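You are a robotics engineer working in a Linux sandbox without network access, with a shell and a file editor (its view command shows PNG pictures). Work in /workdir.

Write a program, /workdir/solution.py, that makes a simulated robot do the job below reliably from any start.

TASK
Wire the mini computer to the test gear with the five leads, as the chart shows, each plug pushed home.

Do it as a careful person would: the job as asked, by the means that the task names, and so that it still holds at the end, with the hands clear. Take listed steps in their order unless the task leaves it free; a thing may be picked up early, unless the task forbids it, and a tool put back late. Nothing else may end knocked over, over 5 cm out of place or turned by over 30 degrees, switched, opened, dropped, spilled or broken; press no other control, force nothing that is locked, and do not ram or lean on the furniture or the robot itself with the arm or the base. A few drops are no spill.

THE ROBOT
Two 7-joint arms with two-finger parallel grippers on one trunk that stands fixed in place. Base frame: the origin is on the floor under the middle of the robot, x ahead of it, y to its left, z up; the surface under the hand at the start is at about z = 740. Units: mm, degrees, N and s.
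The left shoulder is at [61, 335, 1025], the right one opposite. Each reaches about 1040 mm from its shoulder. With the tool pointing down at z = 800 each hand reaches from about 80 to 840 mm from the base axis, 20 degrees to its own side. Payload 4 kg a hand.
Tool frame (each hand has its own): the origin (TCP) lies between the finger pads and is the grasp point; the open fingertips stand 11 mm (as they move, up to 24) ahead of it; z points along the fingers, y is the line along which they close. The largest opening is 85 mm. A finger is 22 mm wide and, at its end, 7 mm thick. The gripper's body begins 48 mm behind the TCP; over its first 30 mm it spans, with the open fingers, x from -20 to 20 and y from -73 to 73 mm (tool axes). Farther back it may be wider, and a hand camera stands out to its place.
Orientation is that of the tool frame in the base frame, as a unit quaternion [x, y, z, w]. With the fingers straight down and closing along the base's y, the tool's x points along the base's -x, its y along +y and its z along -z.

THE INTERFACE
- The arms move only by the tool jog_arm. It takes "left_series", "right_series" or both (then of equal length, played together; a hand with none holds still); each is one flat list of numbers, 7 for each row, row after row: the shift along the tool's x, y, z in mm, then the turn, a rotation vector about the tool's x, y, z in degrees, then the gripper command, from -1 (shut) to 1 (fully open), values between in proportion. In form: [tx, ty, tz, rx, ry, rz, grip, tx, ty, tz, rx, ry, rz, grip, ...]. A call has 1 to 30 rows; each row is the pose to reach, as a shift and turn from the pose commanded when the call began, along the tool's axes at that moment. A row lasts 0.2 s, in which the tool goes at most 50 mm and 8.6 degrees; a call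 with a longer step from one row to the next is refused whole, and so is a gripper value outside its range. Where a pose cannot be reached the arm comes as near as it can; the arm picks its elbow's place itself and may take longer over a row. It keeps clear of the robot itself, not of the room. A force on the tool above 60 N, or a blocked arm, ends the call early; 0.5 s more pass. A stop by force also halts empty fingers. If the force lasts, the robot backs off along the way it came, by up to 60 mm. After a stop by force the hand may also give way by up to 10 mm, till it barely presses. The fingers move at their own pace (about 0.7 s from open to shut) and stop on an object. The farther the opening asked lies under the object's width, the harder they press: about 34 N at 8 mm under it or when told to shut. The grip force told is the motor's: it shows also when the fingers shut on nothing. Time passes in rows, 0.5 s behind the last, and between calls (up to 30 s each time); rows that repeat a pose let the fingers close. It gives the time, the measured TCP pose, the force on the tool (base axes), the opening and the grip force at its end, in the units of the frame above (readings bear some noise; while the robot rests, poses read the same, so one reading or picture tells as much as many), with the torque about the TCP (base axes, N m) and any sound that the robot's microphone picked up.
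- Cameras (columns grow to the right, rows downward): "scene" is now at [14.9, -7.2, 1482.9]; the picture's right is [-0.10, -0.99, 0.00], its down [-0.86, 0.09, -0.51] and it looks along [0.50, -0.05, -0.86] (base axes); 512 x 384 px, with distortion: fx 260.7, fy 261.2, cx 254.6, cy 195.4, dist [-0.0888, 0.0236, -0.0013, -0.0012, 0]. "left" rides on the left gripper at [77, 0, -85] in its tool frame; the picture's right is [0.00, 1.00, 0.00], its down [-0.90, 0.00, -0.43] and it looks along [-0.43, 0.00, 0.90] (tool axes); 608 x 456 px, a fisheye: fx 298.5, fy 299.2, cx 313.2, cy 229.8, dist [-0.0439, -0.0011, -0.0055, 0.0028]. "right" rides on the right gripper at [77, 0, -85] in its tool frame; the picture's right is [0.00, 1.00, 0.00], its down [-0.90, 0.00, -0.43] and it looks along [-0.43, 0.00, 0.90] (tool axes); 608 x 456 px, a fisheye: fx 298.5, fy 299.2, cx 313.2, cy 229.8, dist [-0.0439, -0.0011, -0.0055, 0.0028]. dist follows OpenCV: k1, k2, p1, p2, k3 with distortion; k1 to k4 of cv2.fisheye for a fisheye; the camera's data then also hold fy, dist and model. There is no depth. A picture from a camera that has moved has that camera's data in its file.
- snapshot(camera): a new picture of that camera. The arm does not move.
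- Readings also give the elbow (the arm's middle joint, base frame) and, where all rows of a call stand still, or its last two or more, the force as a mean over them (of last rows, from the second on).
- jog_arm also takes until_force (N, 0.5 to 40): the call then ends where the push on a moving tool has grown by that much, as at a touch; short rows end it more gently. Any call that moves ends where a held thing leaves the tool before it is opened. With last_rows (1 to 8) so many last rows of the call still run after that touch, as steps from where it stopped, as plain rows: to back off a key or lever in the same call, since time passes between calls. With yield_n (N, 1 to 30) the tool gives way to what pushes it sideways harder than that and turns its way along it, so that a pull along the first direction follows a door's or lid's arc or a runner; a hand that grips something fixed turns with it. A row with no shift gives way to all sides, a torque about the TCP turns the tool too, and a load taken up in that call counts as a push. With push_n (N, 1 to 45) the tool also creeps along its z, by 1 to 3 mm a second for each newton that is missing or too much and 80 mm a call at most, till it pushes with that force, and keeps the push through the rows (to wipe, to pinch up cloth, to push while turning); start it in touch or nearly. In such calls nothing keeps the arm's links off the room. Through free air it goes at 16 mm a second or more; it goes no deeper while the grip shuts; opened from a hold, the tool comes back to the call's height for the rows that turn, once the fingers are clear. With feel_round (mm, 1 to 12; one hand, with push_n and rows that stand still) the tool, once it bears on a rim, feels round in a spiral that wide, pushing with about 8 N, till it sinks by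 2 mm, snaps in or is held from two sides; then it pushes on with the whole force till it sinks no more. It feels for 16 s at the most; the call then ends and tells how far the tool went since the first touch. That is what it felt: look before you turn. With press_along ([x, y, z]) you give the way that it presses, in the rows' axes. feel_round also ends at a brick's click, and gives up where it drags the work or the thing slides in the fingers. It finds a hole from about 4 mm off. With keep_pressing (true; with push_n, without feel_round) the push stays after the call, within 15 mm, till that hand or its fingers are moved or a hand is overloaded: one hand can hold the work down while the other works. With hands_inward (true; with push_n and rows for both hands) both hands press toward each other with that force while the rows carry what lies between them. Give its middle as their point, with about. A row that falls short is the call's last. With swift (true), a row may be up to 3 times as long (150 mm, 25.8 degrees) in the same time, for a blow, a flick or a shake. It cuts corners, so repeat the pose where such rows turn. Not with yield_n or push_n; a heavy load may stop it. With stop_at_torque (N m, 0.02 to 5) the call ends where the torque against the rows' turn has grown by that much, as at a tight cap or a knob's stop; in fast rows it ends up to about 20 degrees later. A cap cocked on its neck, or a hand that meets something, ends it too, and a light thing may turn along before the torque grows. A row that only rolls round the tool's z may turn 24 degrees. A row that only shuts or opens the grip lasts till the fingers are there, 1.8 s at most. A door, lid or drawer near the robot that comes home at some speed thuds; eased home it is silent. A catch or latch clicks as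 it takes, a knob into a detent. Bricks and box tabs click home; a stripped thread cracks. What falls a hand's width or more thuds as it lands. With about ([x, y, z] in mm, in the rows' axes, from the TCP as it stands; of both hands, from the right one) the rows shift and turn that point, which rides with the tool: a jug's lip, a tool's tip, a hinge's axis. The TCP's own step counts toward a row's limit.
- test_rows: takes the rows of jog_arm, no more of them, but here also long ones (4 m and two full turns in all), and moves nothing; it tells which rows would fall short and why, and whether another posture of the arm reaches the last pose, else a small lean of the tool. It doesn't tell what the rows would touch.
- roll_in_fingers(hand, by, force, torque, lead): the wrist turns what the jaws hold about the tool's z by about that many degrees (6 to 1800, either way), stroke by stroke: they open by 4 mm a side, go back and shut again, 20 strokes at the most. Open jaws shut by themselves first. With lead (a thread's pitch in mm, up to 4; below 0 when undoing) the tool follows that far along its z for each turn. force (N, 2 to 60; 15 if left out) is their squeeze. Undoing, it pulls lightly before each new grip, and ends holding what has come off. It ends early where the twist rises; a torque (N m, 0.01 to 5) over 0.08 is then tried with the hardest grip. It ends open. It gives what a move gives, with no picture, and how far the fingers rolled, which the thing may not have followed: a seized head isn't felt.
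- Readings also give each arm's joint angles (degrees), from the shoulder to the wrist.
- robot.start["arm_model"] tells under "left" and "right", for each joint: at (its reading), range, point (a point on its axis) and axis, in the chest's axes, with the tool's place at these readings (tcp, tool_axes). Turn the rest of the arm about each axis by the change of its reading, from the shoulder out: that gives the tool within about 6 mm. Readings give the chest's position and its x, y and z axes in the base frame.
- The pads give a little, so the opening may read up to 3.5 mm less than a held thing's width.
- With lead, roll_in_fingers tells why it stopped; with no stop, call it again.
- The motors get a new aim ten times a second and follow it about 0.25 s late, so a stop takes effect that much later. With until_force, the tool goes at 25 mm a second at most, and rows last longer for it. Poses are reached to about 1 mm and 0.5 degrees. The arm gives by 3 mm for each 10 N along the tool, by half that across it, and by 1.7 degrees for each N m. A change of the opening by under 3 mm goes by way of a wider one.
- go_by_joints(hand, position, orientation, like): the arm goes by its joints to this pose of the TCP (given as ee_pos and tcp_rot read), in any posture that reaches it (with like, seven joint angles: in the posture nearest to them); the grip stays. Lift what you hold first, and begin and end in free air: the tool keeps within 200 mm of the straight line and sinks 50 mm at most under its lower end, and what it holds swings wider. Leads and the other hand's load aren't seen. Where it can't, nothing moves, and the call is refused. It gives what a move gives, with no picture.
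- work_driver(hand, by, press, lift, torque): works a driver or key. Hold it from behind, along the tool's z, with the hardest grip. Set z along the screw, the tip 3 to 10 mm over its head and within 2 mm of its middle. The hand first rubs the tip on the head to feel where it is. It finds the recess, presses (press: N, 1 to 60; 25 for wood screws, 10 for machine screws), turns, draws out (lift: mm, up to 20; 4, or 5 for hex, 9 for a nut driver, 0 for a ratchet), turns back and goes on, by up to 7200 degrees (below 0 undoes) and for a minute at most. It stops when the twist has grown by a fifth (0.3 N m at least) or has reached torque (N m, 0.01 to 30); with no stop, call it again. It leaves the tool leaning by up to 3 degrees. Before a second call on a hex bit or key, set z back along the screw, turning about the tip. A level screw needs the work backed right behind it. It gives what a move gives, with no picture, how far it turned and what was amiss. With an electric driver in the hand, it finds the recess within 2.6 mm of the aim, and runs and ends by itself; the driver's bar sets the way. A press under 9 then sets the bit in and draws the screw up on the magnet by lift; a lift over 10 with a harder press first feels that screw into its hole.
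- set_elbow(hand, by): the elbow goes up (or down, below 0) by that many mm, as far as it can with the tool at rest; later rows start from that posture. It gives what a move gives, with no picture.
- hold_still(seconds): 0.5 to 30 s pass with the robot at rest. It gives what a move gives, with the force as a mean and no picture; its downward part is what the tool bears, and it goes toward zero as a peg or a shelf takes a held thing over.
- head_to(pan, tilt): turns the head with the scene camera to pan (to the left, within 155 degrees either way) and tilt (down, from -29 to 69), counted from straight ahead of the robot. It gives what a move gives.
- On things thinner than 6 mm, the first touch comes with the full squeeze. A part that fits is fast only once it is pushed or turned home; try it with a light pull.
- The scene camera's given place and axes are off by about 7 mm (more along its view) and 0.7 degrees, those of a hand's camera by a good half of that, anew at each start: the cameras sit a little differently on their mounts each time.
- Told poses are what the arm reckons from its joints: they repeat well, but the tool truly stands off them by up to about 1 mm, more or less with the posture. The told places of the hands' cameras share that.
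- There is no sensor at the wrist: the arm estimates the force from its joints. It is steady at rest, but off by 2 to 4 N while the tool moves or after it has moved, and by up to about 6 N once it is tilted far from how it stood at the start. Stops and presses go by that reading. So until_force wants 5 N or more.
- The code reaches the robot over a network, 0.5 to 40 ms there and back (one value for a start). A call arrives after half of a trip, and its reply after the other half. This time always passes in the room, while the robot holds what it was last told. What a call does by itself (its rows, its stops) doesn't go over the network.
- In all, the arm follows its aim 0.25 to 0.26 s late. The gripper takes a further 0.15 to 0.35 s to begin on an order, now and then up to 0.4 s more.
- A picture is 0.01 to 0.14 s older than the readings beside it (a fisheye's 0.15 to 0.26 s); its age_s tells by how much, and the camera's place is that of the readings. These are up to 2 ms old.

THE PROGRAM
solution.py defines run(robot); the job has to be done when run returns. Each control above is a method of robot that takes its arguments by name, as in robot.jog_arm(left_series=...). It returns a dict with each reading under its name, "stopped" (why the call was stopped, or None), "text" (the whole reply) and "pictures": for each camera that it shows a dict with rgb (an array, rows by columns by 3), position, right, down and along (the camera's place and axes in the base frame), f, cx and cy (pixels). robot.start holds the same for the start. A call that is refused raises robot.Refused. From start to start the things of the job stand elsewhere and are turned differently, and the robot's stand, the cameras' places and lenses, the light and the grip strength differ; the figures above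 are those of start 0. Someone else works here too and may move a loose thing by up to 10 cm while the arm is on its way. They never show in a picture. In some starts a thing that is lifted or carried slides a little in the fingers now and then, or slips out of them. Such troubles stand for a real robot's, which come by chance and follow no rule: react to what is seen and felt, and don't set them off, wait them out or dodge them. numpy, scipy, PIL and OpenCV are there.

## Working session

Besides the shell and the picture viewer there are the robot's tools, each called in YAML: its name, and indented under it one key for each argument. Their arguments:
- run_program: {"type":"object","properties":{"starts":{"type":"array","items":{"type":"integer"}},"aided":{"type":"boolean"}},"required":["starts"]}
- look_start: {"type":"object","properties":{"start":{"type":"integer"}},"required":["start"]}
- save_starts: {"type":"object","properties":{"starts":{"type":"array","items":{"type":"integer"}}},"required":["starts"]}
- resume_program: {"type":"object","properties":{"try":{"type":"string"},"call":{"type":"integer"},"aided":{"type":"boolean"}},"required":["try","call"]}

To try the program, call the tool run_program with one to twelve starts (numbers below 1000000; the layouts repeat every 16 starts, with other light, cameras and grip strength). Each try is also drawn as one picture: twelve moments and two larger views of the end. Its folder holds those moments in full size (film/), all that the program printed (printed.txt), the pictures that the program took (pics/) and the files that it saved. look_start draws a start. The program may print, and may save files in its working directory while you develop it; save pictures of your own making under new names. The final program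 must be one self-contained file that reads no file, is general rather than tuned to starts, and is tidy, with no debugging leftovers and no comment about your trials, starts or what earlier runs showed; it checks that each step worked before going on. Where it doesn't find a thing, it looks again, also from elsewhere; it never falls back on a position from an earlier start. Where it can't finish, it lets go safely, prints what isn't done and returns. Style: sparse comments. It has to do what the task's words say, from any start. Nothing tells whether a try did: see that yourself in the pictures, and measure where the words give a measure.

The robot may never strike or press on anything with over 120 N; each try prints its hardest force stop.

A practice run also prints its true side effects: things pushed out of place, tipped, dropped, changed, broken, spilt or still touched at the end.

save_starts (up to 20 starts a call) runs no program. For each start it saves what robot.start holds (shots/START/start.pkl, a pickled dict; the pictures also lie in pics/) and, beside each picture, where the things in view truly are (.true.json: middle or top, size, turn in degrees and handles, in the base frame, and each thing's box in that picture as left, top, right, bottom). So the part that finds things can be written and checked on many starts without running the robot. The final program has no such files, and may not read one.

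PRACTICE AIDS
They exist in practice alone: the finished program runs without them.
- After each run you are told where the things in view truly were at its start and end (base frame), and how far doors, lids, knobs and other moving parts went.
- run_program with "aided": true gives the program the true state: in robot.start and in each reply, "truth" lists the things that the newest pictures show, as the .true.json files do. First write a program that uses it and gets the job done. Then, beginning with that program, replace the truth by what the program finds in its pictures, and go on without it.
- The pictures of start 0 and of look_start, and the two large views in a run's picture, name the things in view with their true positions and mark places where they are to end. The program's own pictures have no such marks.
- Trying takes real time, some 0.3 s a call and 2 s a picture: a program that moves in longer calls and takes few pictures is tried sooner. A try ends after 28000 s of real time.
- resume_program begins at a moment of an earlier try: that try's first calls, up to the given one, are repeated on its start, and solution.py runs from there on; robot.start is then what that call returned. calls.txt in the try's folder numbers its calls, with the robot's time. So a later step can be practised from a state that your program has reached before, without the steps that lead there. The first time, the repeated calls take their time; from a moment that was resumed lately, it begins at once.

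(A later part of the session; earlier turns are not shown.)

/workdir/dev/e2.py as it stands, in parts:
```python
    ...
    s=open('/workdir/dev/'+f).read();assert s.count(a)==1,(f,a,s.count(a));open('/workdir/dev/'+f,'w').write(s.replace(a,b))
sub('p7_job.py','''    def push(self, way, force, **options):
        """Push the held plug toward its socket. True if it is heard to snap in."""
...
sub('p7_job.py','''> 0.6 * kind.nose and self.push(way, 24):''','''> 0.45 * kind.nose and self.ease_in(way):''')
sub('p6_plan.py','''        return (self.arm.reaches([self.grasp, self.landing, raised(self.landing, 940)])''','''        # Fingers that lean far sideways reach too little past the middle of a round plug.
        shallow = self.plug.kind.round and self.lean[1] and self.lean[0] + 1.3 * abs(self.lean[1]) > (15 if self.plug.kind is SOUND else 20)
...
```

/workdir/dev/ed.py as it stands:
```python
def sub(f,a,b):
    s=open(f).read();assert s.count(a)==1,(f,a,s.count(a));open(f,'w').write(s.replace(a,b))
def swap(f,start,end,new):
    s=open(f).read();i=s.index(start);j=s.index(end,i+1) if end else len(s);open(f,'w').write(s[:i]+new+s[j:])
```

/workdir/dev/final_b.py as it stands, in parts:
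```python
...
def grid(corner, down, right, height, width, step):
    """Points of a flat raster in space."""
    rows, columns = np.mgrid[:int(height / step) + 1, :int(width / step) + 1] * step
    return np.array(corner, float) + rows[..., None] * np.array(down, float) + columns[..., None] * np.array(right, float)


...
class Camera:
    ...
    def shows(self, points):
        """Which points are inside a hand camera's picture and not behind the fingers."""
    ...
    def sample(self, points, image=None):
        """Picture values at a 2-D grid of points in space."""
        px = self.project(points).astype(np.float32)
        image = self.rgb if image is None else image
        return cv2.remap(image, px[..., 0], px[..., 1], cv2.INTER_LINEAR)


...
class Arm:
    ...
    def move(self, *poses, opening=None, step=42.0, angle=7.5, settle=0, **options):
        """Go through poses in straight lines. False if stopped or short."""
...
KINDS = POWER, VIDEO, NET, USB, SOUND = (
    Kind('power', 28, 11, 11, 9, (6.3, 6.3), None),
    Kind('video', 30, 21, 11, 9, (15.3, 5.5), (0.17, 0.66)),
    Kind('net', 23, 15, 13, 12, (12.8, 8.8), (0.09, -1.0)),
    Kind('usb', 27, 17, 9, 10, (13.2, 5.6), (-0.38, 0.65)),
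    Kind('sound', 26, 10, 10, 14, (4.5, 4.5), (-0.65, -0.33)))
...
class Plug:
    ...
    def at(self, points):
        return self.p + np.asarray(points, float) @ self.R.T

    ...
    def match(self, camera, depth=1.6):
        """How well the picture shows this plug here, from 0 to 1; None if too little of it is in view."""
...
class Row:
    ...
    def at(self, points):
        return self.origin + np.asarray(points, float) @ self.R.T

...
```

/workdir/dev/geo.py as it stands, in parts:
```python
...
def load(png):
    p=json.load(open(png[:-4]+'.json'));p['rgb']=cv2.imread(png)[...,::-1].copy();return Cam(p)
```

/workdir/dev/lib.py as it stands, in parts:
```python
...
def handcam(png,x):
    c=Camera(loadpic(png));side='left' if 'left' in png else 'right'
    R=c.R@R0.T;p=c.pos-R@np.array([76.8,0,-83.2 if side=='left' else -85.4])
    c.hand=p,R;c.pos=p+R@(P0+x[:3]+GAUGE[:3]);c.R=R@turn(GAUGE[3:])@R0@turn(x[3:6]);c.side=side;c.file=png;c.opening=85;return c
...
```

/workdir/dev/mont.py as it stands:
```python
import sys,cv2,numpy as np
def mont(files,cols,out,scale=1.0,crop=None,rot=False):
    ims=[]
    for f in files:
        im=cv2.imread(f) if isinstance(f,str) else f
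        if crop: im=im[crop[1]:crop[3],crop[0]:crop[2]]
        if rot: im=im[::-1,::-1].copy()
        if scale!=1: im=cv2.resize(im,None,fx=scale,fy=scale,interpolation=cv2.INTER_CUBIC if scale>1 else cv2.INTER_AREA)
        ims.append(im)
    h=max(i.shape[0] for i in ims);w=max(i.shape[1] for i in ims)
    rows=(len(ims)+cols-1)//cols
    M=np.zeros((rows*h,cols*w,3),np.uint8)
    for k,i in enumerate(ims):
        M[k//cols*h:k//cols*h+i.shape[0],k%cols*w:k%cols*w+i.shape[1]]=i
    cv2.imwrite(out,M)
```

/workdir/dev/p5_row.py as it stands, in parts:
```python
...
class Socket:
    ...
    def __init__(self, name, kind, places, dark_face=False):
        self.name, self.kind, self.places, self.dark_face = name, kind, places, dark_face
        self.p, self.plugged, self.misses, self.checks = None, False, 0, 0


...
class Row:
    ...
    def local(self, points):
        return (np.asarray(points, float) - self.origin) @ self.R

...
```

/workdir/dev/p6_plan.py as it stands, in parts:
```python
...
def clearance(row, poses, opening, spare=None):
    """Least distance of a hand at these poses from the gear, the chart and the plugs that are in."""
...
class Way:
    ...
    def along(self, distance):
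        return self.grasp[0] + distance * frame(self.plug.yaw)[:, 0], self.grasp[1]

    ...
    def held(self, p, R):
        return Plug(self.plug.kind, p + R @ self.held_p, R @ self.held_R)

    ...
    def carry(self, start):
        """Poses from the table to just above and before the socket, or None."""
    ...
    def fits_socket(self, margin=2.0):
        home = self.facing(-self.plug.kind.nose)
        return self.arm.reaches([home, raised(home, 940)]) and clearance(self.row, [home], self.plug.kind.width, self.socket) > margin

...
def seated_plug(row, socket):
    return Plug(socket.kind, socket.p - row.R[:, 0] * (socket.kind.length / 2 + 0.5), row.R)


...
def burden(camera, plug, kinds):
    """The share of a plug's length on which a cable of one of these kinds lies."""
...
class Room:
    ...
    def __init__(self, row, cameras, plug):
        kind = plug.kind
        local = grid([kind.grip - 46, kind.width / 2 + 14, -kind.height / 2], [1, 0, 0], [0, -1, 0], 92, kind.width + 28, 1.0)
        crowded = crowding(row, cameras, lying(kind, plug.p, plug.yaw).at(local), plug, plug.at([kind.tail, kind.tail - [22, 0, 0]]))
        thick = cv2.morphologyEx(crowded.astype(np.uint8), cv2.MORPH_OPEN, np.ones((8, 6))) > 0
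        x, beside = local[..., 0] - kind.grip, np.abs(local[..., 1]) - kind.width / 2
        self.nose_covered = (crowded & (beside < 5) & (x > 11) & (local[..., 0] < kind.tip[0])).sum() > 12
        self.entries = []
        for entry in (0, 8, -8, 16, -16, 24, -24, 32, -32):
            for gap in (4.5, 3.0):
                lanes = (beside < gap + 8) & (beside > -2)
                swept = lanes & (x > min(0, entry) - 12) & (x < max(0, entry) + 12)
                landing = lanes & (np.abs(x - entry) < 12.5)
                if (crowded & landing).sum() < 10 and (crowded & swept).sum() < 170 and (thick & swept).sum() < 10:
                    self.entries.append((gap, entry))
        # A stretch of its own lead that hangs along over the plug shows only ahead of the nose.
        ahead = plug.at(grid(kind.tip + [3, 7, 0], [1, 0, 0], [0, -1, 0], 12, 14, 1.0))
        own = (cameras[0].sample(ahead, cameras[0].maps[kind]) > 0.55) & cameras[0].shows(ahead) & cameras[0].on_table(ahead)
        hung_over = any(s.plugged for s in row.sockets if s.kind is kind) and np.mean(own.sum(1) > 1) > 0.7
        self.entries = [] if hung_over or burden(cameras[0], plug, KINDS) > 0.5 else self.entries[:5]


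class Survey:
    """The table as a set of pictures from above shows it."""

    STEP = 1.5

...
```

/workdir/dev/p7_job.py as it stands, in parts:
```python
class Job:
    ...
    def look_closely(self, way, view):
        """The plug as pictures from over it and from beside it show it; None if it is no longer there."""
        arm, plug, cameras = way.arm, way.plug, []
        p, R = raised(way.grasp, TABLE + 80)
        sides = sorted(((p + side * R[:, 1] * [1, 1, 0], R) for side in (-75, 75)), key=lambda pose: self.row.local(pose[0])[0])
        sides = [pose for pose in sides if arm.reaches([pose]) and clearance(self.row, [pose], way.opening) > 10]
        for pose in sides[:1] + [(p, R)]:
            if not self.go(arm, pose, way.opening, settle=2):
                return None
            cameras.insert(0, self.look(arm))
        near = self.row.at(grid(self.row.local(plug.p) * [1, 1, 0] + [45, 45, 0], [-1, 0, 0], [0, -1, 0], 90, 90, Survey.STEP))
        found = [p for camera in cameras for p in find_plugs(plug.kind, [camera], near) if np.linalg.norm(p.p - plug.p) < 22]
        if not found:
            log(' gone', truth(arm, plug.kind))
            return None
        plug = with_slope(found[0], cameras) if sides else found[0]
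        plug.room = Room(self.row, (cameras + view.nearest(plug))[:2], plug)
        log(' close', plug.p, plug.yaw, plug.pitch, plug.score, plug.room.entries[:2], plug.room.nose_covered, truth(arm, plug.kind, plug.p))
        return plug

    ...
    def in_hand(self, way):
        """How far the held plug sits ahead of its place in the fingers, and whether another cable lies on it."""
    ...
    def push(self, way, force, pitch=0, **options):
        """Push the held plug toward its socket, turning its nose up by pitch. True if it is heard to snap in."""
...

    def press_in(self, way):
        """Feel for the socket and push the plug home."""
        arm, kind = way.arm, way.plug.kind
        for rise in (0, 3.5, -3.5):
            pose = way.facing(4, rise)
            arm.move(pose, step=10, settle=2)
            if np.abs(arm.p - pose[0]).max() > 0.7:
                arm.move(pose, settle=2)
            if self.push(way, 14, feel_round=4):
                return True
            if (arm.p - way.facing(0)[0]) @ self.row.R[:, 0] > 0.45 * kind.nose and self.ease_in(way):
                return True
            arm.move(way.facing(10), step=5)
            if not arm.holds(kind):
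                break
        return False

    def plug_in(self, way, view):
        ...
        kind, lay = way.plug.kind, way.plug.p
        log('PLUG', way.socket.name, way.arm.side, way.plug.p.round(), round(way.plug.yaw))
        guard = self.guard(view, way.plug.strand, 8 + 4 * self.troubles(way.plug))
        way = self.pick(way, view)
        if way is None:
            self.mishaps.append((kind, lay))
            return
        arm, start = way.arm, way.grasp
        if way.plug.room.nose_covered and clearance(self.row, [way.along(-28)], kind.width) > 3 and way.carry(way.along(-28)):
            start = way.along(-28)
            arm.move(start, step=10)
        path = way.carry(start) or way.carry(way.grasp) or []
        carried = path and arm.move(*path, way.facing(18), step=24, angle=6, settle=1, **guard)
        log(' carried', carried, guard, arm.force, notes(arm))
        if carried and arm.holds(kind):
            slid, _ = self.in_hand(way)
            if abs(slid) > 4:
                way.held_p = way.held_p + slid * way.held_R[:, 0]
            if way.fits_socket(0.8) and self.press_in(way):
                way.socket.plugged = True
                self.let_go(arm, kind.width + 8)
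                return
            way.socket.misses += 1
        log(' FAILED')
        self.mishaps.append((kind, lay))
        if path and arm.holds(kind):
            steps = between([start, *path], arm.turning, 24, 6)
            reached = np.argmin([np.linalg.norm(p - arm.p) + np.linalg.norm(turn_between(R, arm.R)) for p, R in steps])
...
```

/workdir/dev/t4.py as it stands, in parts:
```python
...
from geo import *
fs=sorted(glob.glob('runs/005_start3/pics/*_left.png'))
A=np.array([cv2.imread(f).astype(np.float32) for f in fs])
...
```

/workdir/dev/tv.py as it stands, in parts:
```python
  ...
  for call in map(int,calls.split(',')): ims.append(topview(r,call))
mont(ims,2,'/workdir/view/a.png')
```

```bash
cd /workdir && python3 - <<'E'
import cv2,numpy as np
d='runs/021_start304/pics/'
ims=[]
for n in (343,378,398,420,439,449,452,574,576):
    im=cv2.imread(d+'%d_left.png'%n)
    if n in(398,439): c=cv2.resize(im,(520,390))
    else: c=cv2.resize(im[60:330,124:484],(520,390),interpolation=cv2.INTER_CUBIC)
    cv2.putText(c,str(n),(4,16),0,.6,(0,0,255),2);ims.append(c)
cv2.imwrite('view/b.png',np.vstack([np.hstack(ims[i:i+3]) for i in (0,3,6)]))
E
```

```text
(no output)
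```

View /workdir/view/b.png

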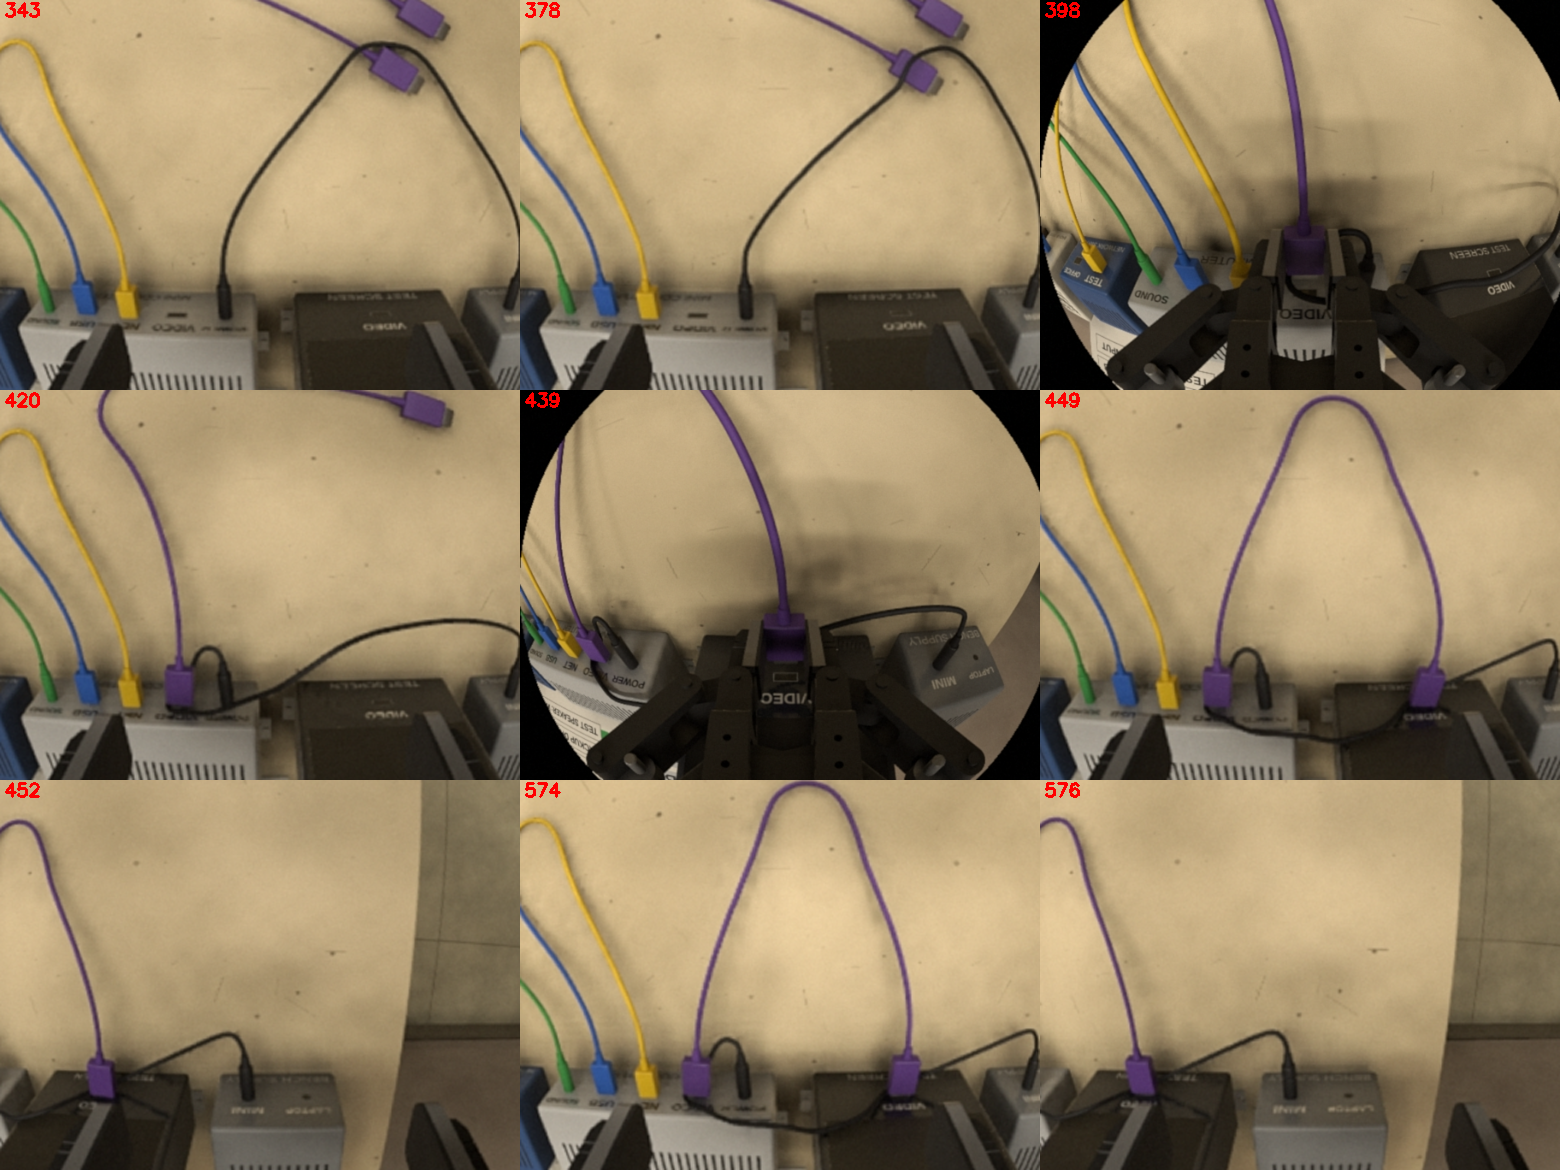

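```bash
cd /workdir && sed -n '335,385p' runs/021_start304/calls.txt | tr '\n' ';'; python3 - <<'E'
import cv2,numpy as np
d='runs/021_start304/pics/'
ims=[]
for n in (352,366,386,388,396,398):
    im=cv2.imread(d+'%d_left.png'%n)
    c=cv2.resize(im[60:420,64:544],(520,390),interpolation=cv2.INTER_CUBIC)
    cv2.putText(c,str(n),(4,16),0,.6,(0,0,255),2);ims.append(c)
cv2.imwrite('view/b.png',np.vstack([np.hstack(ims[i:i+3]) for i in (0,3)]))
E
sed -n '40,200p' dev/lib.py
```

```text
335 503.4 s jog_arm;336 504.4 s jog_arm;337 508.6 s jog_arm;338 508.6 s snapshot;339 510.7 s jog_arm;340 510.7 s snapshot;341 512.7 s jog_arm;342 512.7 s snapshot;343 514.7 s jog_arm;344 514.7 s snapshot;345 519.4 s jog_arm;346 519.4 s snapshot;347 520.8 s jog_arm;348 520.8 s snapshot;349 522.0 s jog_arm;350 522.9 s jog_arm;351 524.5 s jog_arm;352 526.0 s jog_arm;353 527.0 s jog_arm;354 528.1 s jog_arm;355 528.1 s snapshot;356 532.7 s jog_arm;357 532.7 s snapshot;358 534.1 s jog_arm;359 535.2 s jog_arm;360 550.0 s jog_arm;361 551.1 s jog_arm;362 552.4 s jog_arm;363 553.7 s jog_arm;364 555.0 s jog_arm;365 556.3 s jog_arm;366 557.6 s jog_arm;367 559.1 s jog_arm;368 560.2 s jog_arm;369 561.3 s jog_arm;370 569.3 s jog_arm;371 570.4 s jog_arm;372 571.7 s jog_arm;373 573.0 s jog_arm;374 575.0 s jog_arm;375 576.1 s jog_arm;376 577.3 s jog_arm;377 578.8 s jog_arm;378 578.8 s snapshot;379 580.8 s jog_arm;380 580.8 s snapshot;381 582.8 s jog_arm;382 582.8 s snapshot;383 584.8 s jog_arm;384 584.8 s snapshot;385 589.4 s jog_arm;    b=cv2.warpAffine((c.maps[plug.kind]*255).astype(np.uint8),M,(size,size));b=np.dstack([b]*3)
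    if draw:
        for q in plug.outline(c)[1]@M[:,:2].T+M[:,2]:
            for im in (a,b):cv2.circle(im,tuple(int(v) for v in np.round(q)),1,(0,0,255),-1)
    cv2.putText(a,'%.2f'%plug.score,(2,14),0,.5,(255,255,255),1)
    return np.hstack([a,b])
QUIET=[0]
def log(*a):
    if not QUIET[0]:print(*[np.round(x,2) if isinstance(x,(float,np.floating)) else x for x in a])
class Run:
    def __init__(s,name):
        s.dir=glob.glob(f'/workdir/runs/{name}*')[0] if not os.path.isdir(name) else name
        s.log=pickle.load(open(s.dir+'/log.pkl','rb'))
        s.out=open(s.dir+'/out.txt').read()
        files=sorted(glob.glob(s.dir+'/pics/*.png'));files=[f for f in files if not os.path.basename(f).startswith('000')]
        files.sort(key=lambda f:int(os.path.basename(f).split('_')[0]))
        calls=[i for i,l in enumerate(s.log) if l[0]=='snapshot']
        s.files=dict(zip(calls,files));s.mount={};s.cache={}
        import re
        m=[l for l in s.out.split('\n') if re.match(r'\[\d+\] computer \d',l)][-1]
        o=[float(v) for v in m.split('[')[-1].strip(']').split()]
        s.row=Row(o[0],o[1])
        m=[l for l in s.out.split('\n') if '] sockets ' in l]
        if m:
            for so,p in zip(s.row.sockets,eval(m[0].split('sockets ')[1])): so.p=None if p is None else np.r_[p,778.]
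        for side in ('left','right'):
            cs=[i for i in calls if s.log[i][1]['camera']==side][:2]
            s.mount[side]=MOUNT
            s.mount[side]=fit_mount([s.cam(i,False) for i in cs]) or MOUNT
    def cam(s,i,maps=True):
        side=s.log[i][1]['camera'];p=dict(s.log[i][2]['pictures'][side]);p['rgb']=cv2.imread(s.files[i])[...,::-1].copy()
        c=Camera(p);c.side=side;c.call=i
        if side=='scene':return c
        st=s.log[0][2];R0=Rotation.from_quat(st[side+'_tcp_rot']).as_matrix()
        told=R0.T@(np.array(st['pictures'][side]['position'])-st[side+'_ee_pos'])
        R=c.R@MOUNT[1].T;pp=c.pos-R@np.array([76.8,0,told[2]]);c.hand=pp,R
        j=i
        while side+'_width' not in s.log[j][2]:j-=1
        c.opening=float(np.clip(s.log[j][2][side+'_width'],0,85))
        c.pos,c.R=pp+R@s.mount[side][0],R@s.mount[side][1]
        if maps:
            c.table=s.row.table;c.maps=colour_maps(c,s.row.top_grid(7.0)[8:-4,4:-4])
        return c
    def snaps(s,upto,n=4): return [i for i in s.files if i<=upto][-n:]
    def truth(s,i):
        T=s.log[i][2].get('truth');return true_plugs(T.get('things',T) if isinstance(T,dict) else T) if T else []
def topview(r,call,n=4,step=1.5):
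    cams=[r.cam(i) for i in r.snaps(call,n)];g=r.row.top_grid(step)+2*UP
    far=np.array([np.linalg.norm(g-c.pos,axis=-1)+1000*~c.shows(g) for c in cams])
    ims=np.array([c.sample(g) for c in cams]);k=far.argmin(0)
    im=np.take_along_axis(ims,k[None,...,None],0)[0][...,::-1].copy()
    cv2.putText(im,str(call),(2,14),0,.5,(0,0,255),1)
    return im
class FakeArm(Arm):
    def __init__(s,side):
        s.side=side;s.sign=1 if side=='left' else -1;s.shoulder=np.array([61.0,335*s.sign,1025]);s.turning=1
def fakejob(row):
    j=Job.__new__(Job);j.arms=j.left,j.right=FakeArm('left'),FakeArm('right');j.row=row;j.mishaps=[];j.stuck=0;j.swings=dict.fromkeys(KINDS,0);j.missed_pinches=[];j.pulls=dict.fromkeys(KINDS,0);j.random=np.random.default_rng(0)
    j.pull=lambda arm,kind,p,turning,poses,guard:setattr(j,'plan',(arm,kind,p,poses,turning));j.plug_in=lambda w,v:setattr(j,'way',w);return j
def topx(row,P):
    L=row.local(P);return np.round(np.stack([(450-L[...,1])/1.5,-L[...,0]/1.5],-1)).astype(np.int32)
def setplugged(r,call):
    T=[p for i in r.snaps(call) for p in r.truth(i)]
    for s in r.row.sockets: s.plugged=any(p.kind is s.kind and np.linalg.norm(p.p-seated_plug(r.row,s).p)<8 for p in T)
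```

View /workdir/view/b.png

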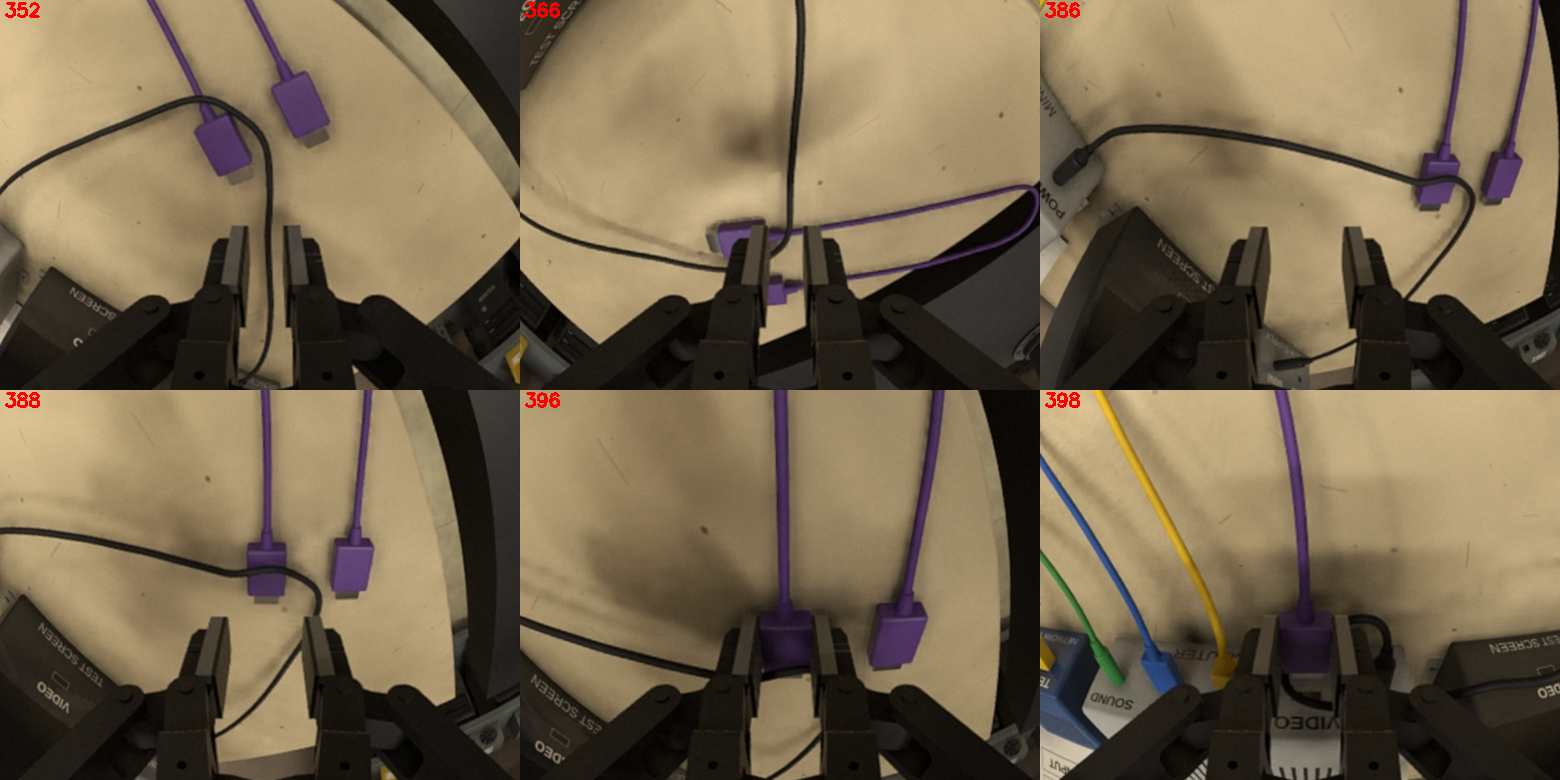

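```bash
cd /workdir/dev && cat > t51.py <<'E'
import glob,re,numpy as np,collections
nose=dict(POWER=9,VIDEO=9,NET=12,USB=10,SOUND=14,MINI=9,TEST=12,INPUT=14)
D=collections.defaultdict(list)
for d in sorted(glob.glob('../runs/01[578]_*')+glob.glob('../runs/020_*')):
    name=None
    for l in open(d+'/out.txt'):
        m=re.match(r'\[(\d+)\] PLUG (.*) (left|right)',l)
        if m:name=m[2]
        if 'TOUCH' in l:name=None
        m=re.match(r'\[(\d+)\]  held \[ *(\S+) +(\S+) +(\S+) *\] (\S+)',l)
        if m:held=float(m[2]),float(m[5])
        m=re.match(r'\[(\d+)\]  push (\d+) (\S+) \[ *(\S+) +(\S+) +(\S+) *\] \[ *(\S+)',l)
        if m and name and 'snap' in l:
            D[name].append((float(m[4])-nose[name.split()[-1]],held[0]*(abs(held[0])<=4),held[1],float(m[7]),d[8:],m[1]))
for k,v in D.items():
    a=np.array([x[:4] for x in v]);s=a[:,0]+a[:,1]*(a[:,2]>.35)
    print('%-22s n%d hand %.1f sd %.2f min %.1f max %.1f | +held %.1f sd %.2f min %.1f max %.1f | score %.2f min %.2f force %.1f'%(k,len(v),a[:,0].mean(),a[:,0].std(),a[:,0].min(),a[:,0].max(),s.mean(),s.std(),s.min(),s.max(),a[:,2].mean(),a[:,2].min(),a[:,3].mean()),[(round(s[i],1),)+v[i][4:] for i in np.argsort(s)[:2]])
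E
python3 t51.py
```

```text
computer POWER         n36 hand 1.5 sd 1.08 min -0.8 max 3.2 | +held 1.1 sd 1.08 min -1.3 max 3.0 | score 0.52 min 0.35 force -1.3 [(np.float64(-1.3), '020_start200', '72'), (np.float64(-1.2), '017_start111', '351')]
bench supply MINI      n37 hand 2.0 sd 0.67 min 0.7 max 3.4 | +held 1.6 sd 0.76 min -0.3 max 3.1 | score 0.56 min 0.42 force -1.0 [(np.float64(-0.3), '018_start126', '158'), (np.float64(-0.2), '018_start126', '877')]
network switch TEST    n36 hand -0.0 sd 0.91 min -2.3 max 1.5 | +held 0.6 sd 1.18 min -2.1 max 3.1 | score 0.71 min 0.63 force -2.7 [(np.float64(-2.1), '020_start203', '163'), (np.float64(-1.5), '020_start206', '50')]
computer NET           n36 hand 0.5 sd 1.42 min -1.5 max 4.8 | +held 1.7 sd 1.11 min -1.0 max 4.2 | score 0.69 min 0.49 force -3.1 [(np.float64(-1.0), '020_start200', '291'), (np.float64(-0.3), '020_start192', '223')]
computer VIDEO         n36 hand 0.9 sd 1.29 min -2.8 max 3.5 | +held 2.2 sd 1.43 min -2.1 max 4.2 | score 0.79 min 0.63 force -1.8 [(np.float64(-2.1), '020_start200', '213'), (np.float64(-1.0), '018_start123', '221')]
test screen VIDEO      n36 hand 1.6 sd 0.81 min -0.1 max 3.5 | +held 2.2 sd 0.73 min -0.2 max 3.4 | score 0.89 min 0.76 force -0.9 [(np.float64(-0.2), '017_start106', '275'), (np.float64(1.1), '017_start102', '242')]
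test speaker INPUT     n36 hand 1.4 sd 0.83 min -0.6 max 3.1 | +held 1.3 sd 0.87 min -0.8 max 3.2 | score 0.76 min 0.56 force -0.9 [(np.float64(-0.8), '020_start192', '73'), (np.float64(-0.6), '017_start108', '247')]
computer SOUND         n36 hand 1.6 sd 1.39 min -1.5 max 4.7 | +held 1.7 sd 1.42 min -1.3 max 4.6 | score 0.90 min 0.74 force -2.4 [(np.float64(-1.3), '020_start193', '78'), (np.float64(0.0), '018_start126', '344')]
computer USB           n36 hand 1.1 sd 1.22 min -0.5 max 4.1 | +held 1.0 sd 1.12 min -0.6 max 3.7 | score 0.80 min 0.71 force -1.0 [(np.float64(-0.6), '020_start193', '129'), (np.float64(-0.5), '018_start114', '457')]
backup drive USB       n36 hand 0.8 sd 1.14 min -0.9 max 4.9 | +held 0.5 sd 1.05 min -2.2 max 2.7 | score 0.81 min 0.72 force -1.6 [(np.float64(-2.2), '018_start117', '265'), (np.float64(-1.4), '018_start118', '737')]
```

```bash
cd /workdir/dev && cat > t52.py <<'E'
import glob,re,numpy as np,collections
D=collections.defaultdict(list)
for d in sorted(glob.glob('../runs/01[78]_*')+glob.glob('../runs/020_*')):
    L=[l for l in open(d+'/out.txt') if ' seated ' in l][-1]
    v=re.findall(r'(\w+)\((\S+) (\S+) (\S+)\)',L)
    for i,(k,x,y,s) in enumerate(v):D[i,k].append((float(x),float(y),float(s)))
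    print(d[8:],' '.join('%5.1f'%float(x[1]) for x in v))
for k,v in D.items():
    a=np.array(v);print(k,'x %.1f sd %.2f min %.1f | score %.2f min %.2f'%(a[:,0].mean(),a[:,0].std(),a[:,0].min(),a[:,2].mean(),a[:,2].min()))
E
python3 t52.py
```

```text
017_start100  -0.5  -0.1  -0.8   1.0   0.5   1.1   3.7   1.3  -1.2   0.2
017_start101   1.0   1.1  -2.2  -1.0  -1.7   1.4   3.7  -2.5  -0.3   0.3
017_start102   1.8   2.1   0.4   0.5  -1.1   1.0   2.9  -2.8   0.0  -1.5
017_start103   0.7   1.1  -0.9  -0.5  -1.0   1.6   4.9  -0.5   0.9  -0.1
017_start104   1.2   1.7  -1.1  -0.7  -2.2   1.5   3.4  -0.4   1.3   1.3
017_start105   1.2   0.4   0.8  -0.2  -0.5   2.1   4.5  -0.1   0.3  -0.0
017_start106   0.8   0.4   0.3  -0.9  -1.0   1.4   3.0  -0.5  -0.4   2.1
017_start107   1.4   1.6  -1.4  -1.2  -1.7   1.2   2.3  -1.3   0.3   0.6
017_start108   1.7   1.0   0.0   1.0   0.2   2.9   4.1  -2.1  -0.7  -1.9
017_start109   1.0   1.0   0.3  -0.3  -0.9   0.8   4.2  -1.7   0.4   0.5
017_start110  -0.2  -0.1   1.3   1.6   0.9   0.8   2.6   1.9   1.0   0.3
017_start111  -0.8   0.3  -0.9   1.2   0.5   1.8   4.0   0.9  -0.8  -0.1
018_start112   1.6   1.9   0.6   0.6   0.0   2.1   4.7   0.4  -0.6  -0.8
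018_start113   1.0   0.9   0.9   0.8  -0.2   0.8   3.5   0.8  -1.0  -1.1
018_start114   1.7   2.1   1.1  -0.0  -0.5   1.7   4.6   1.0   0.2   0.4
018_start115   1.9   2.0   1.2   1.7   1.2   2.8   3.7   0.5   1.4   0.4
018_start116   0.5   0.6   1.3   0.1  -0.3   1.2   4.4  -0.4  -0.1   0.1
018_start117   2.5   3.0  -0.0   0.4  -0.0   1.4   3.9   0.9  -1.4   0.4
018_start118   0.0   0.3   0.2   0.8  -0.2   1.8   3.9  -0.0  -0.7   0.6
018_start119   1.4   2.3   0.7   1.2   0.9   2.0   5.2  -2.1  -0.4   0.3
018_start122   0.6   1.2  -0.2   0.8   0.3   0.5   3.6   0.1   0.5   0.6
018_start123  -0.6  -0.2  -0.6   0.4  -0.3   1.6   3.6   1.9  -0.0  -1.0
018_start126   2.6   2.8  -1.6  -1.3  -1.9   0.9   3.1  -0.6   0.0   0.2
018_start127   0.7   0.9   0.7   0.4  -0.1   1.5   3.5   1.8   1.5   1.2
020_start192  -0.5  -0.7  -0.7   1.1   0.7   1.8   3.5  -0.4  -0.7  -0.9
020_start193  -0.8  -0.6  -0.6  -1.7  -2.1   1.1   3.4  -0.0   0.4  -1.0
020_start194   0.8   1.7   1.8   2.1   1.6   1.0   4.7  -0.2  -0.3   0.5
020_start196   0.4   0.9  -0.3   0.0  -0.9   0.4   3.6   0.4   0.3  -0.3
020_start198   1.8   2.1   2.8   3.3   2.7   1.1   2.7   1.8   0.9   0.8
020_start200  -0.6  -1.0  -0.2   0.2  -0.2   1.0   3.9   0.4  -0.9   0.8
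020_start201   0.7   1.0   1.6   2.3   1.5   2.0   3.2   0.9   0.4   0.1
020_start202   1.6   1.8   4.5   4.7   3.9   1.3   3.3   1.1  -1.4  -0.8
020_start203   2.2   2.7   2.0   1.4   1.0   2.0   3.0  -0.9   0.9   0.2
020_start205   1.2   1.6   0.6   0.7  -0.0   1.8   3.7   0.7   0.0  -0.2
020_start206   2.1   2.1   2.8   3.3   2.6   1.5   3.9   0.0   0.4   0.1
020_start207   0.5   0.1   0.0   0.2  -0.2   1.0   4.1   0.8  -0.2  -0.6
(0, 'power') x 0.9 sd 0.93 min -0.8 | score 0.73 min 0.55
(1, 'video') x 1.1 sd 1.01 min -1.0 | score 0.75 min 0.67
(2, 'net') x 0.4 sd 1.33 min -2.2 | score 0.61 min 0.55
(3, 'usb') x 0.7 sd 1.33 min -1.7 | score 0.78 min 0.73
(4, 'sound') x 0.0 sd 1.33 min -2.2 | score 0.89 min 0.61
(5, 'power') x 1.4 sd 0.56 min 0.4 | score 0.62 min 0.58
(6, 'video') x 3.7 sd 0.65 min 2.3 | score 0.83 min 0.74
(7, 'net') x 0.0 sd 1.20 min -2.8 | score 0.64 min 0.59
(8, 'usb') x 0.0 sd 0.76 min -1.4 | score 0.77 min 0.69
(9, 'sound') x 0.0 sd 0.80 min -1.9 | score 0.97 min 0.93
```

```bash
cd /workdir/dev && python3 - <<'E'
from ed import sub,swap
sub('p6_plan.py',"""        self.nose_covered = (crowded & (beside < 5) & (x > 11) & (local[..., 0] < kind.tip[0])).sum() > 12
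        self.entries = []
""","""        self.tip, self.entries = kind.tip[0] - kind.grip, []
        self.crossed = x[crowded & (beside < 5) & (x < self.tip)]
""")
sub('p6_plan.py',"""        self.entries = [] if hung_over or burden(cameras[0], plug, KINDS) > 0.5 else self.entries[:5]
""","""        self.entries = [] if hung_over or burden(cameras[0], plug, KINDS) > 0.5 else self.entries[:5]

    def way_out(self, entry):
        \"\"\"How far to draw the plug back from under a cable that crosses it ahead of where the fingers land.\"\"\"
        ahead = self.crossed[self.crossed > entry]
        return self.tip - np.percentile(ahead, 15) + 15 if len(ahead) > 10 else 0.0
""")
sub('p7_job.py',"""        if way.plug.room.nose_covered and clearance(self.row, [way.along(-28)], kind.width) > 3 and way.carry(way.along(-28)):
            start = way.along(-28)
            arm.move(start, step=10)
""","""        back = way.plug.room.way_out(way.entry)
        for pose in (way.along(-back), way.along(-0.7 * back)):
            if back and clearance(self.row, [pose], kind.width) > 3 and way.carry(pose):
                log(' back', back, np.linalg.norm(pose[0] - start[0]))
                start = pose
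                arm.move(start, step=10)
                break
""")
sub('p7_job.py',"plug.room.entries[:2], plug.room.nose_covered, ","plug.room.entries[:2], len(plug.room.crossed), ")
sub('p7_job.py',"""    def press_in(self, way):
        \"\"\"Feel for the socket and push the plug home.\"\"\"
""","""    def gap(self, way):
        \"\"\"How far the held plug is seen to stand out of its socket.\"\"\"
        slid, _ = self.in_hand(way)
        short = seated_plug(self.row, way.socket).p - way.held(way.arm.p, way.arm.R).p
        log(' gap', way.socket.name, short @ self.row.R[:, 0] - slid, slid)
        return short @ self.row.R[:, 0] - slid

    def wedged(self, way):
        \"\"\"Whether a plug that has snapped in won't go right home, as when a cable is caught under its shoulder.\"\"\"
        if self.gap(way) < -9:
            return False
        self.push(way, 18)
        way.socket.doubts += self.gap(way) > 99
        return False

    def press_in(self, way):
        \"\"\"Feel for the socket and push the plug till it snaps in.\"\"\"
""")
sub('p7_job.py',"""            if way.fits_socket(0.8) and self.press_in(way):
""","""            if way.fits_socket(0.8) and self.press_in(way) and not self.wedged(way):
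""")
sub('p5_row.py',"self.p, self.plugged, self.misses, self.checks = None, False, 0, 0","self.p, self.plugged, self.misses, self.checks, self.doubts = None, False, 0, 0, 0")
E
cd /workdir && python3 - <<'E'
import cv2,glob,json,numpy as np,re
for s in (305,306):
    d=f'runs/021_start{s}'
    fs=sorted(glob.glob(d+'/pics/*_left.json'),key=lambda f:int(f.split('/')[-1].split('_')[0]))
    n=[int(f.split('/')[-1].split('_')[0]) for f in fs if json.load(open(f))['position'][2]>1005]
    print(s,len(n)//2,n[1::2])
E
```

```text
305 31 [36, 72, 107, 146, 170, 196, 223, 250, 278, 306, 334, 355, 375, 398, 418, 438, 459, 480, 504, 523, 543, 557, 574, 601, 699, 734, 751, 775, 792, 822, 935]
306 57 [36, 62, 94, 125, 151, 172, 198, 227, 257, 283, 305, 326, 348, 369, 389, 410, 426, 446, 466, 490, 513, 547, 575, 603, 623, 644, 664, 684, 704, 726, 745, 765, 786, 807, 829, 848, 870, 890, 910, 929, 948, 969, 988, 1008, 1027, 1054, 1073, 1088, 1111, 1129, 1145, 1160, 1181, 1201, 1221, 1252, 1371]
```

```bash
cd /workdir/dev && cat > tv2.py <<'E'
# top views from a run without log: tv2.py DIR x0 y0 rounds [y from,y to]
from lib import *
d=glob.glob('/workdir/runs/'+sys.argv[1])[0];row=Row(float(sys.argv[2]),float(sys.argv[3]))
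fs=sorted(glob.glob(d+'/pics/*_left.png')+glob.glob(d+'/pics/*_right.png'),key=lambda f:int(f.split('/')[-1].split('_')[0]))
fs=[f for f in fs if not f.split('/')[-1].startswith('000') and json.load(open(f[:-4]+'.json'))['position'][2]>1005]
ims=[]
a,b=(int(sys.argv[5]),int(sys.argv[6])) if len(sys.argv)>5 else (450,-465)
for k in map(int,sys.argv[4].split(',')):
    cams=[handcam(f,np.zeros(6)) for f in fs[4*k:4*k+4]]
    g=row.at(grid([10,a,2],[-1,0,0],[0,-1,0],290,a-b,1.25))
    far=np.array([np.linalg.norm(g-c.pos,axis=-1)+1000*~c.shows(g) for c in cams])
    im=np.take_along_axis(np.array([c.sample(g) for c in cams]),far.argmin(0)[None,...,None],0)[0][...,::-1].copy()
    cv2.putText(im,'%d'%k,(2,34),0,.6,(0,0,255),2);ims.append(im)
mont(ims,max(1,1500//ims[0].shape[1]),'/workdir/view/a.png')
E
python3 tv2.py 021_start306 482 30 8,10,13,16,19,22,26,32,38,43,48,53
```

```text
(no output)
```

View /workdir/view/a.png

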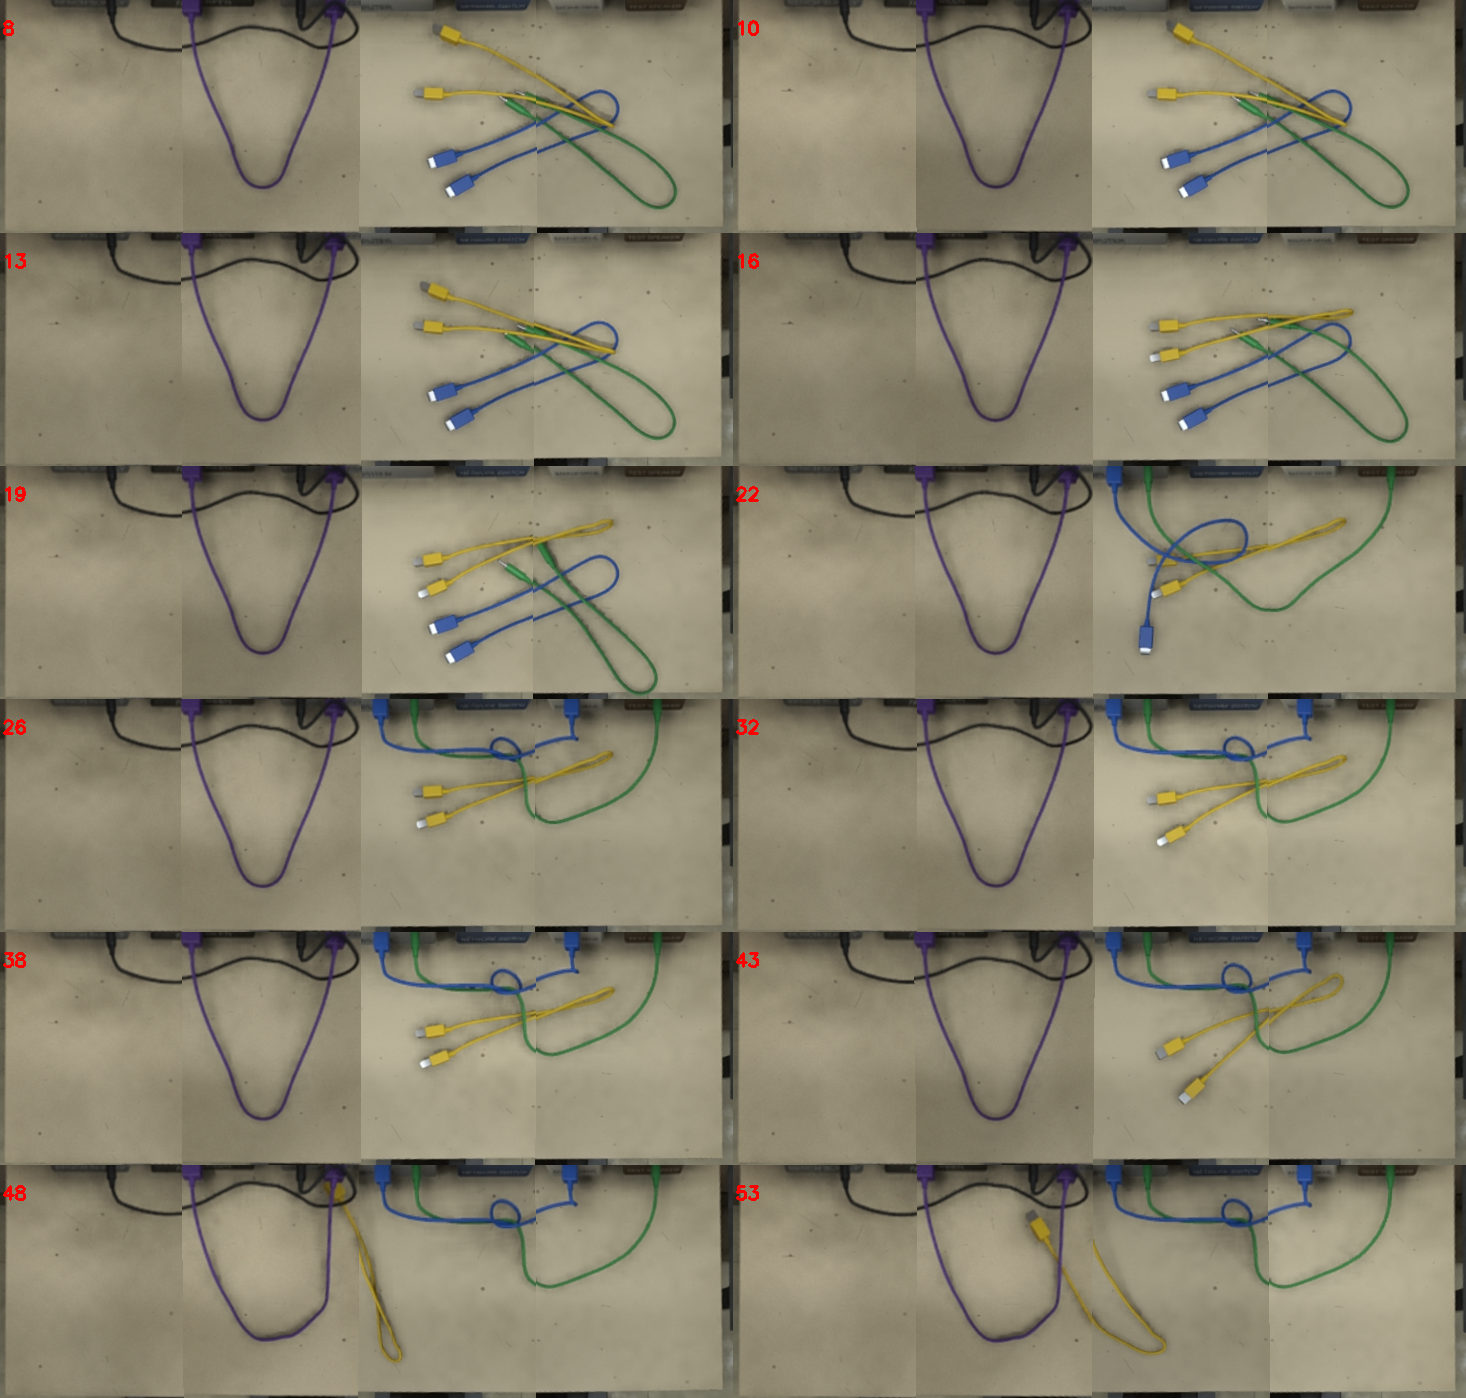

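```bash
cd /workdir && python3 - <<'E'
import cv2,glob,json,numpy as np
d='runs/021_start306'
fs=sorted(glob.glob(d+'/pics/*_left.png')+glob.glob(d+'/pics/*_right.png'),key=lambda f:int(f.split('/')[-1].split('_')[0]))
out=[]
for f in fs:
    n=int(f.split('/')[-1].split('_')[0]);p=json.load(open(f[:-4]+'.json'))['position']
    if p[2]<1005 and (225<n<330 or 660<n<790 or 985<n<1075):out.append('%d%s(%d %d %d)'%(n,f.split('_')[-1][0],*p))
print(' '.join(out))
E
```

```text
239l(308 112 881) 241l(235 124 879) 247l(238 125 827) 249l(332 225 859) 265r(318 -133 887) 268r(383 -166 889) 288r(316 -140 880) 291r(381 -173 881) 310r(399 -182 909) 669r(389 -162 910) 688r(289 -220 890) 690r(349 -175 890) 709r(286 -221 891) 711r(348 -177 891) 730r(394 -190 909) 750r(385 -215 909) 769r(394 -226 909) 992r(396 -162 908) 1012r(389 -202 910) 1031r(307 -244 891) 1033r(352 -184 890) 1039r(351 -185 837) 1042r(339 31 870) 1058r(272 -19 909)
```

```bash
cd /workdir && python3 - <<'E'
import cv2,numpy as np
d='runs/021_start306/pics/'
ims=[]
for n in (265,268,688,690,709,711,1033,1039,1042):
    im=cv2.imread(d+'%d_right.png'%n)
    c=cv2.resize(im[110:380,124:484],(500,375),interpolation=cv2.INTER_CUBIC)
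    cv2.putText(c,str(n),(4,16),0,.6,(0,0,255),2);ims.append(c)
cv2.imwrite('view/b.png',np.vstack([np.hstack(ims[i:i+3]) for i in (0,3,6)]))
E
```

```text
(no output)
```

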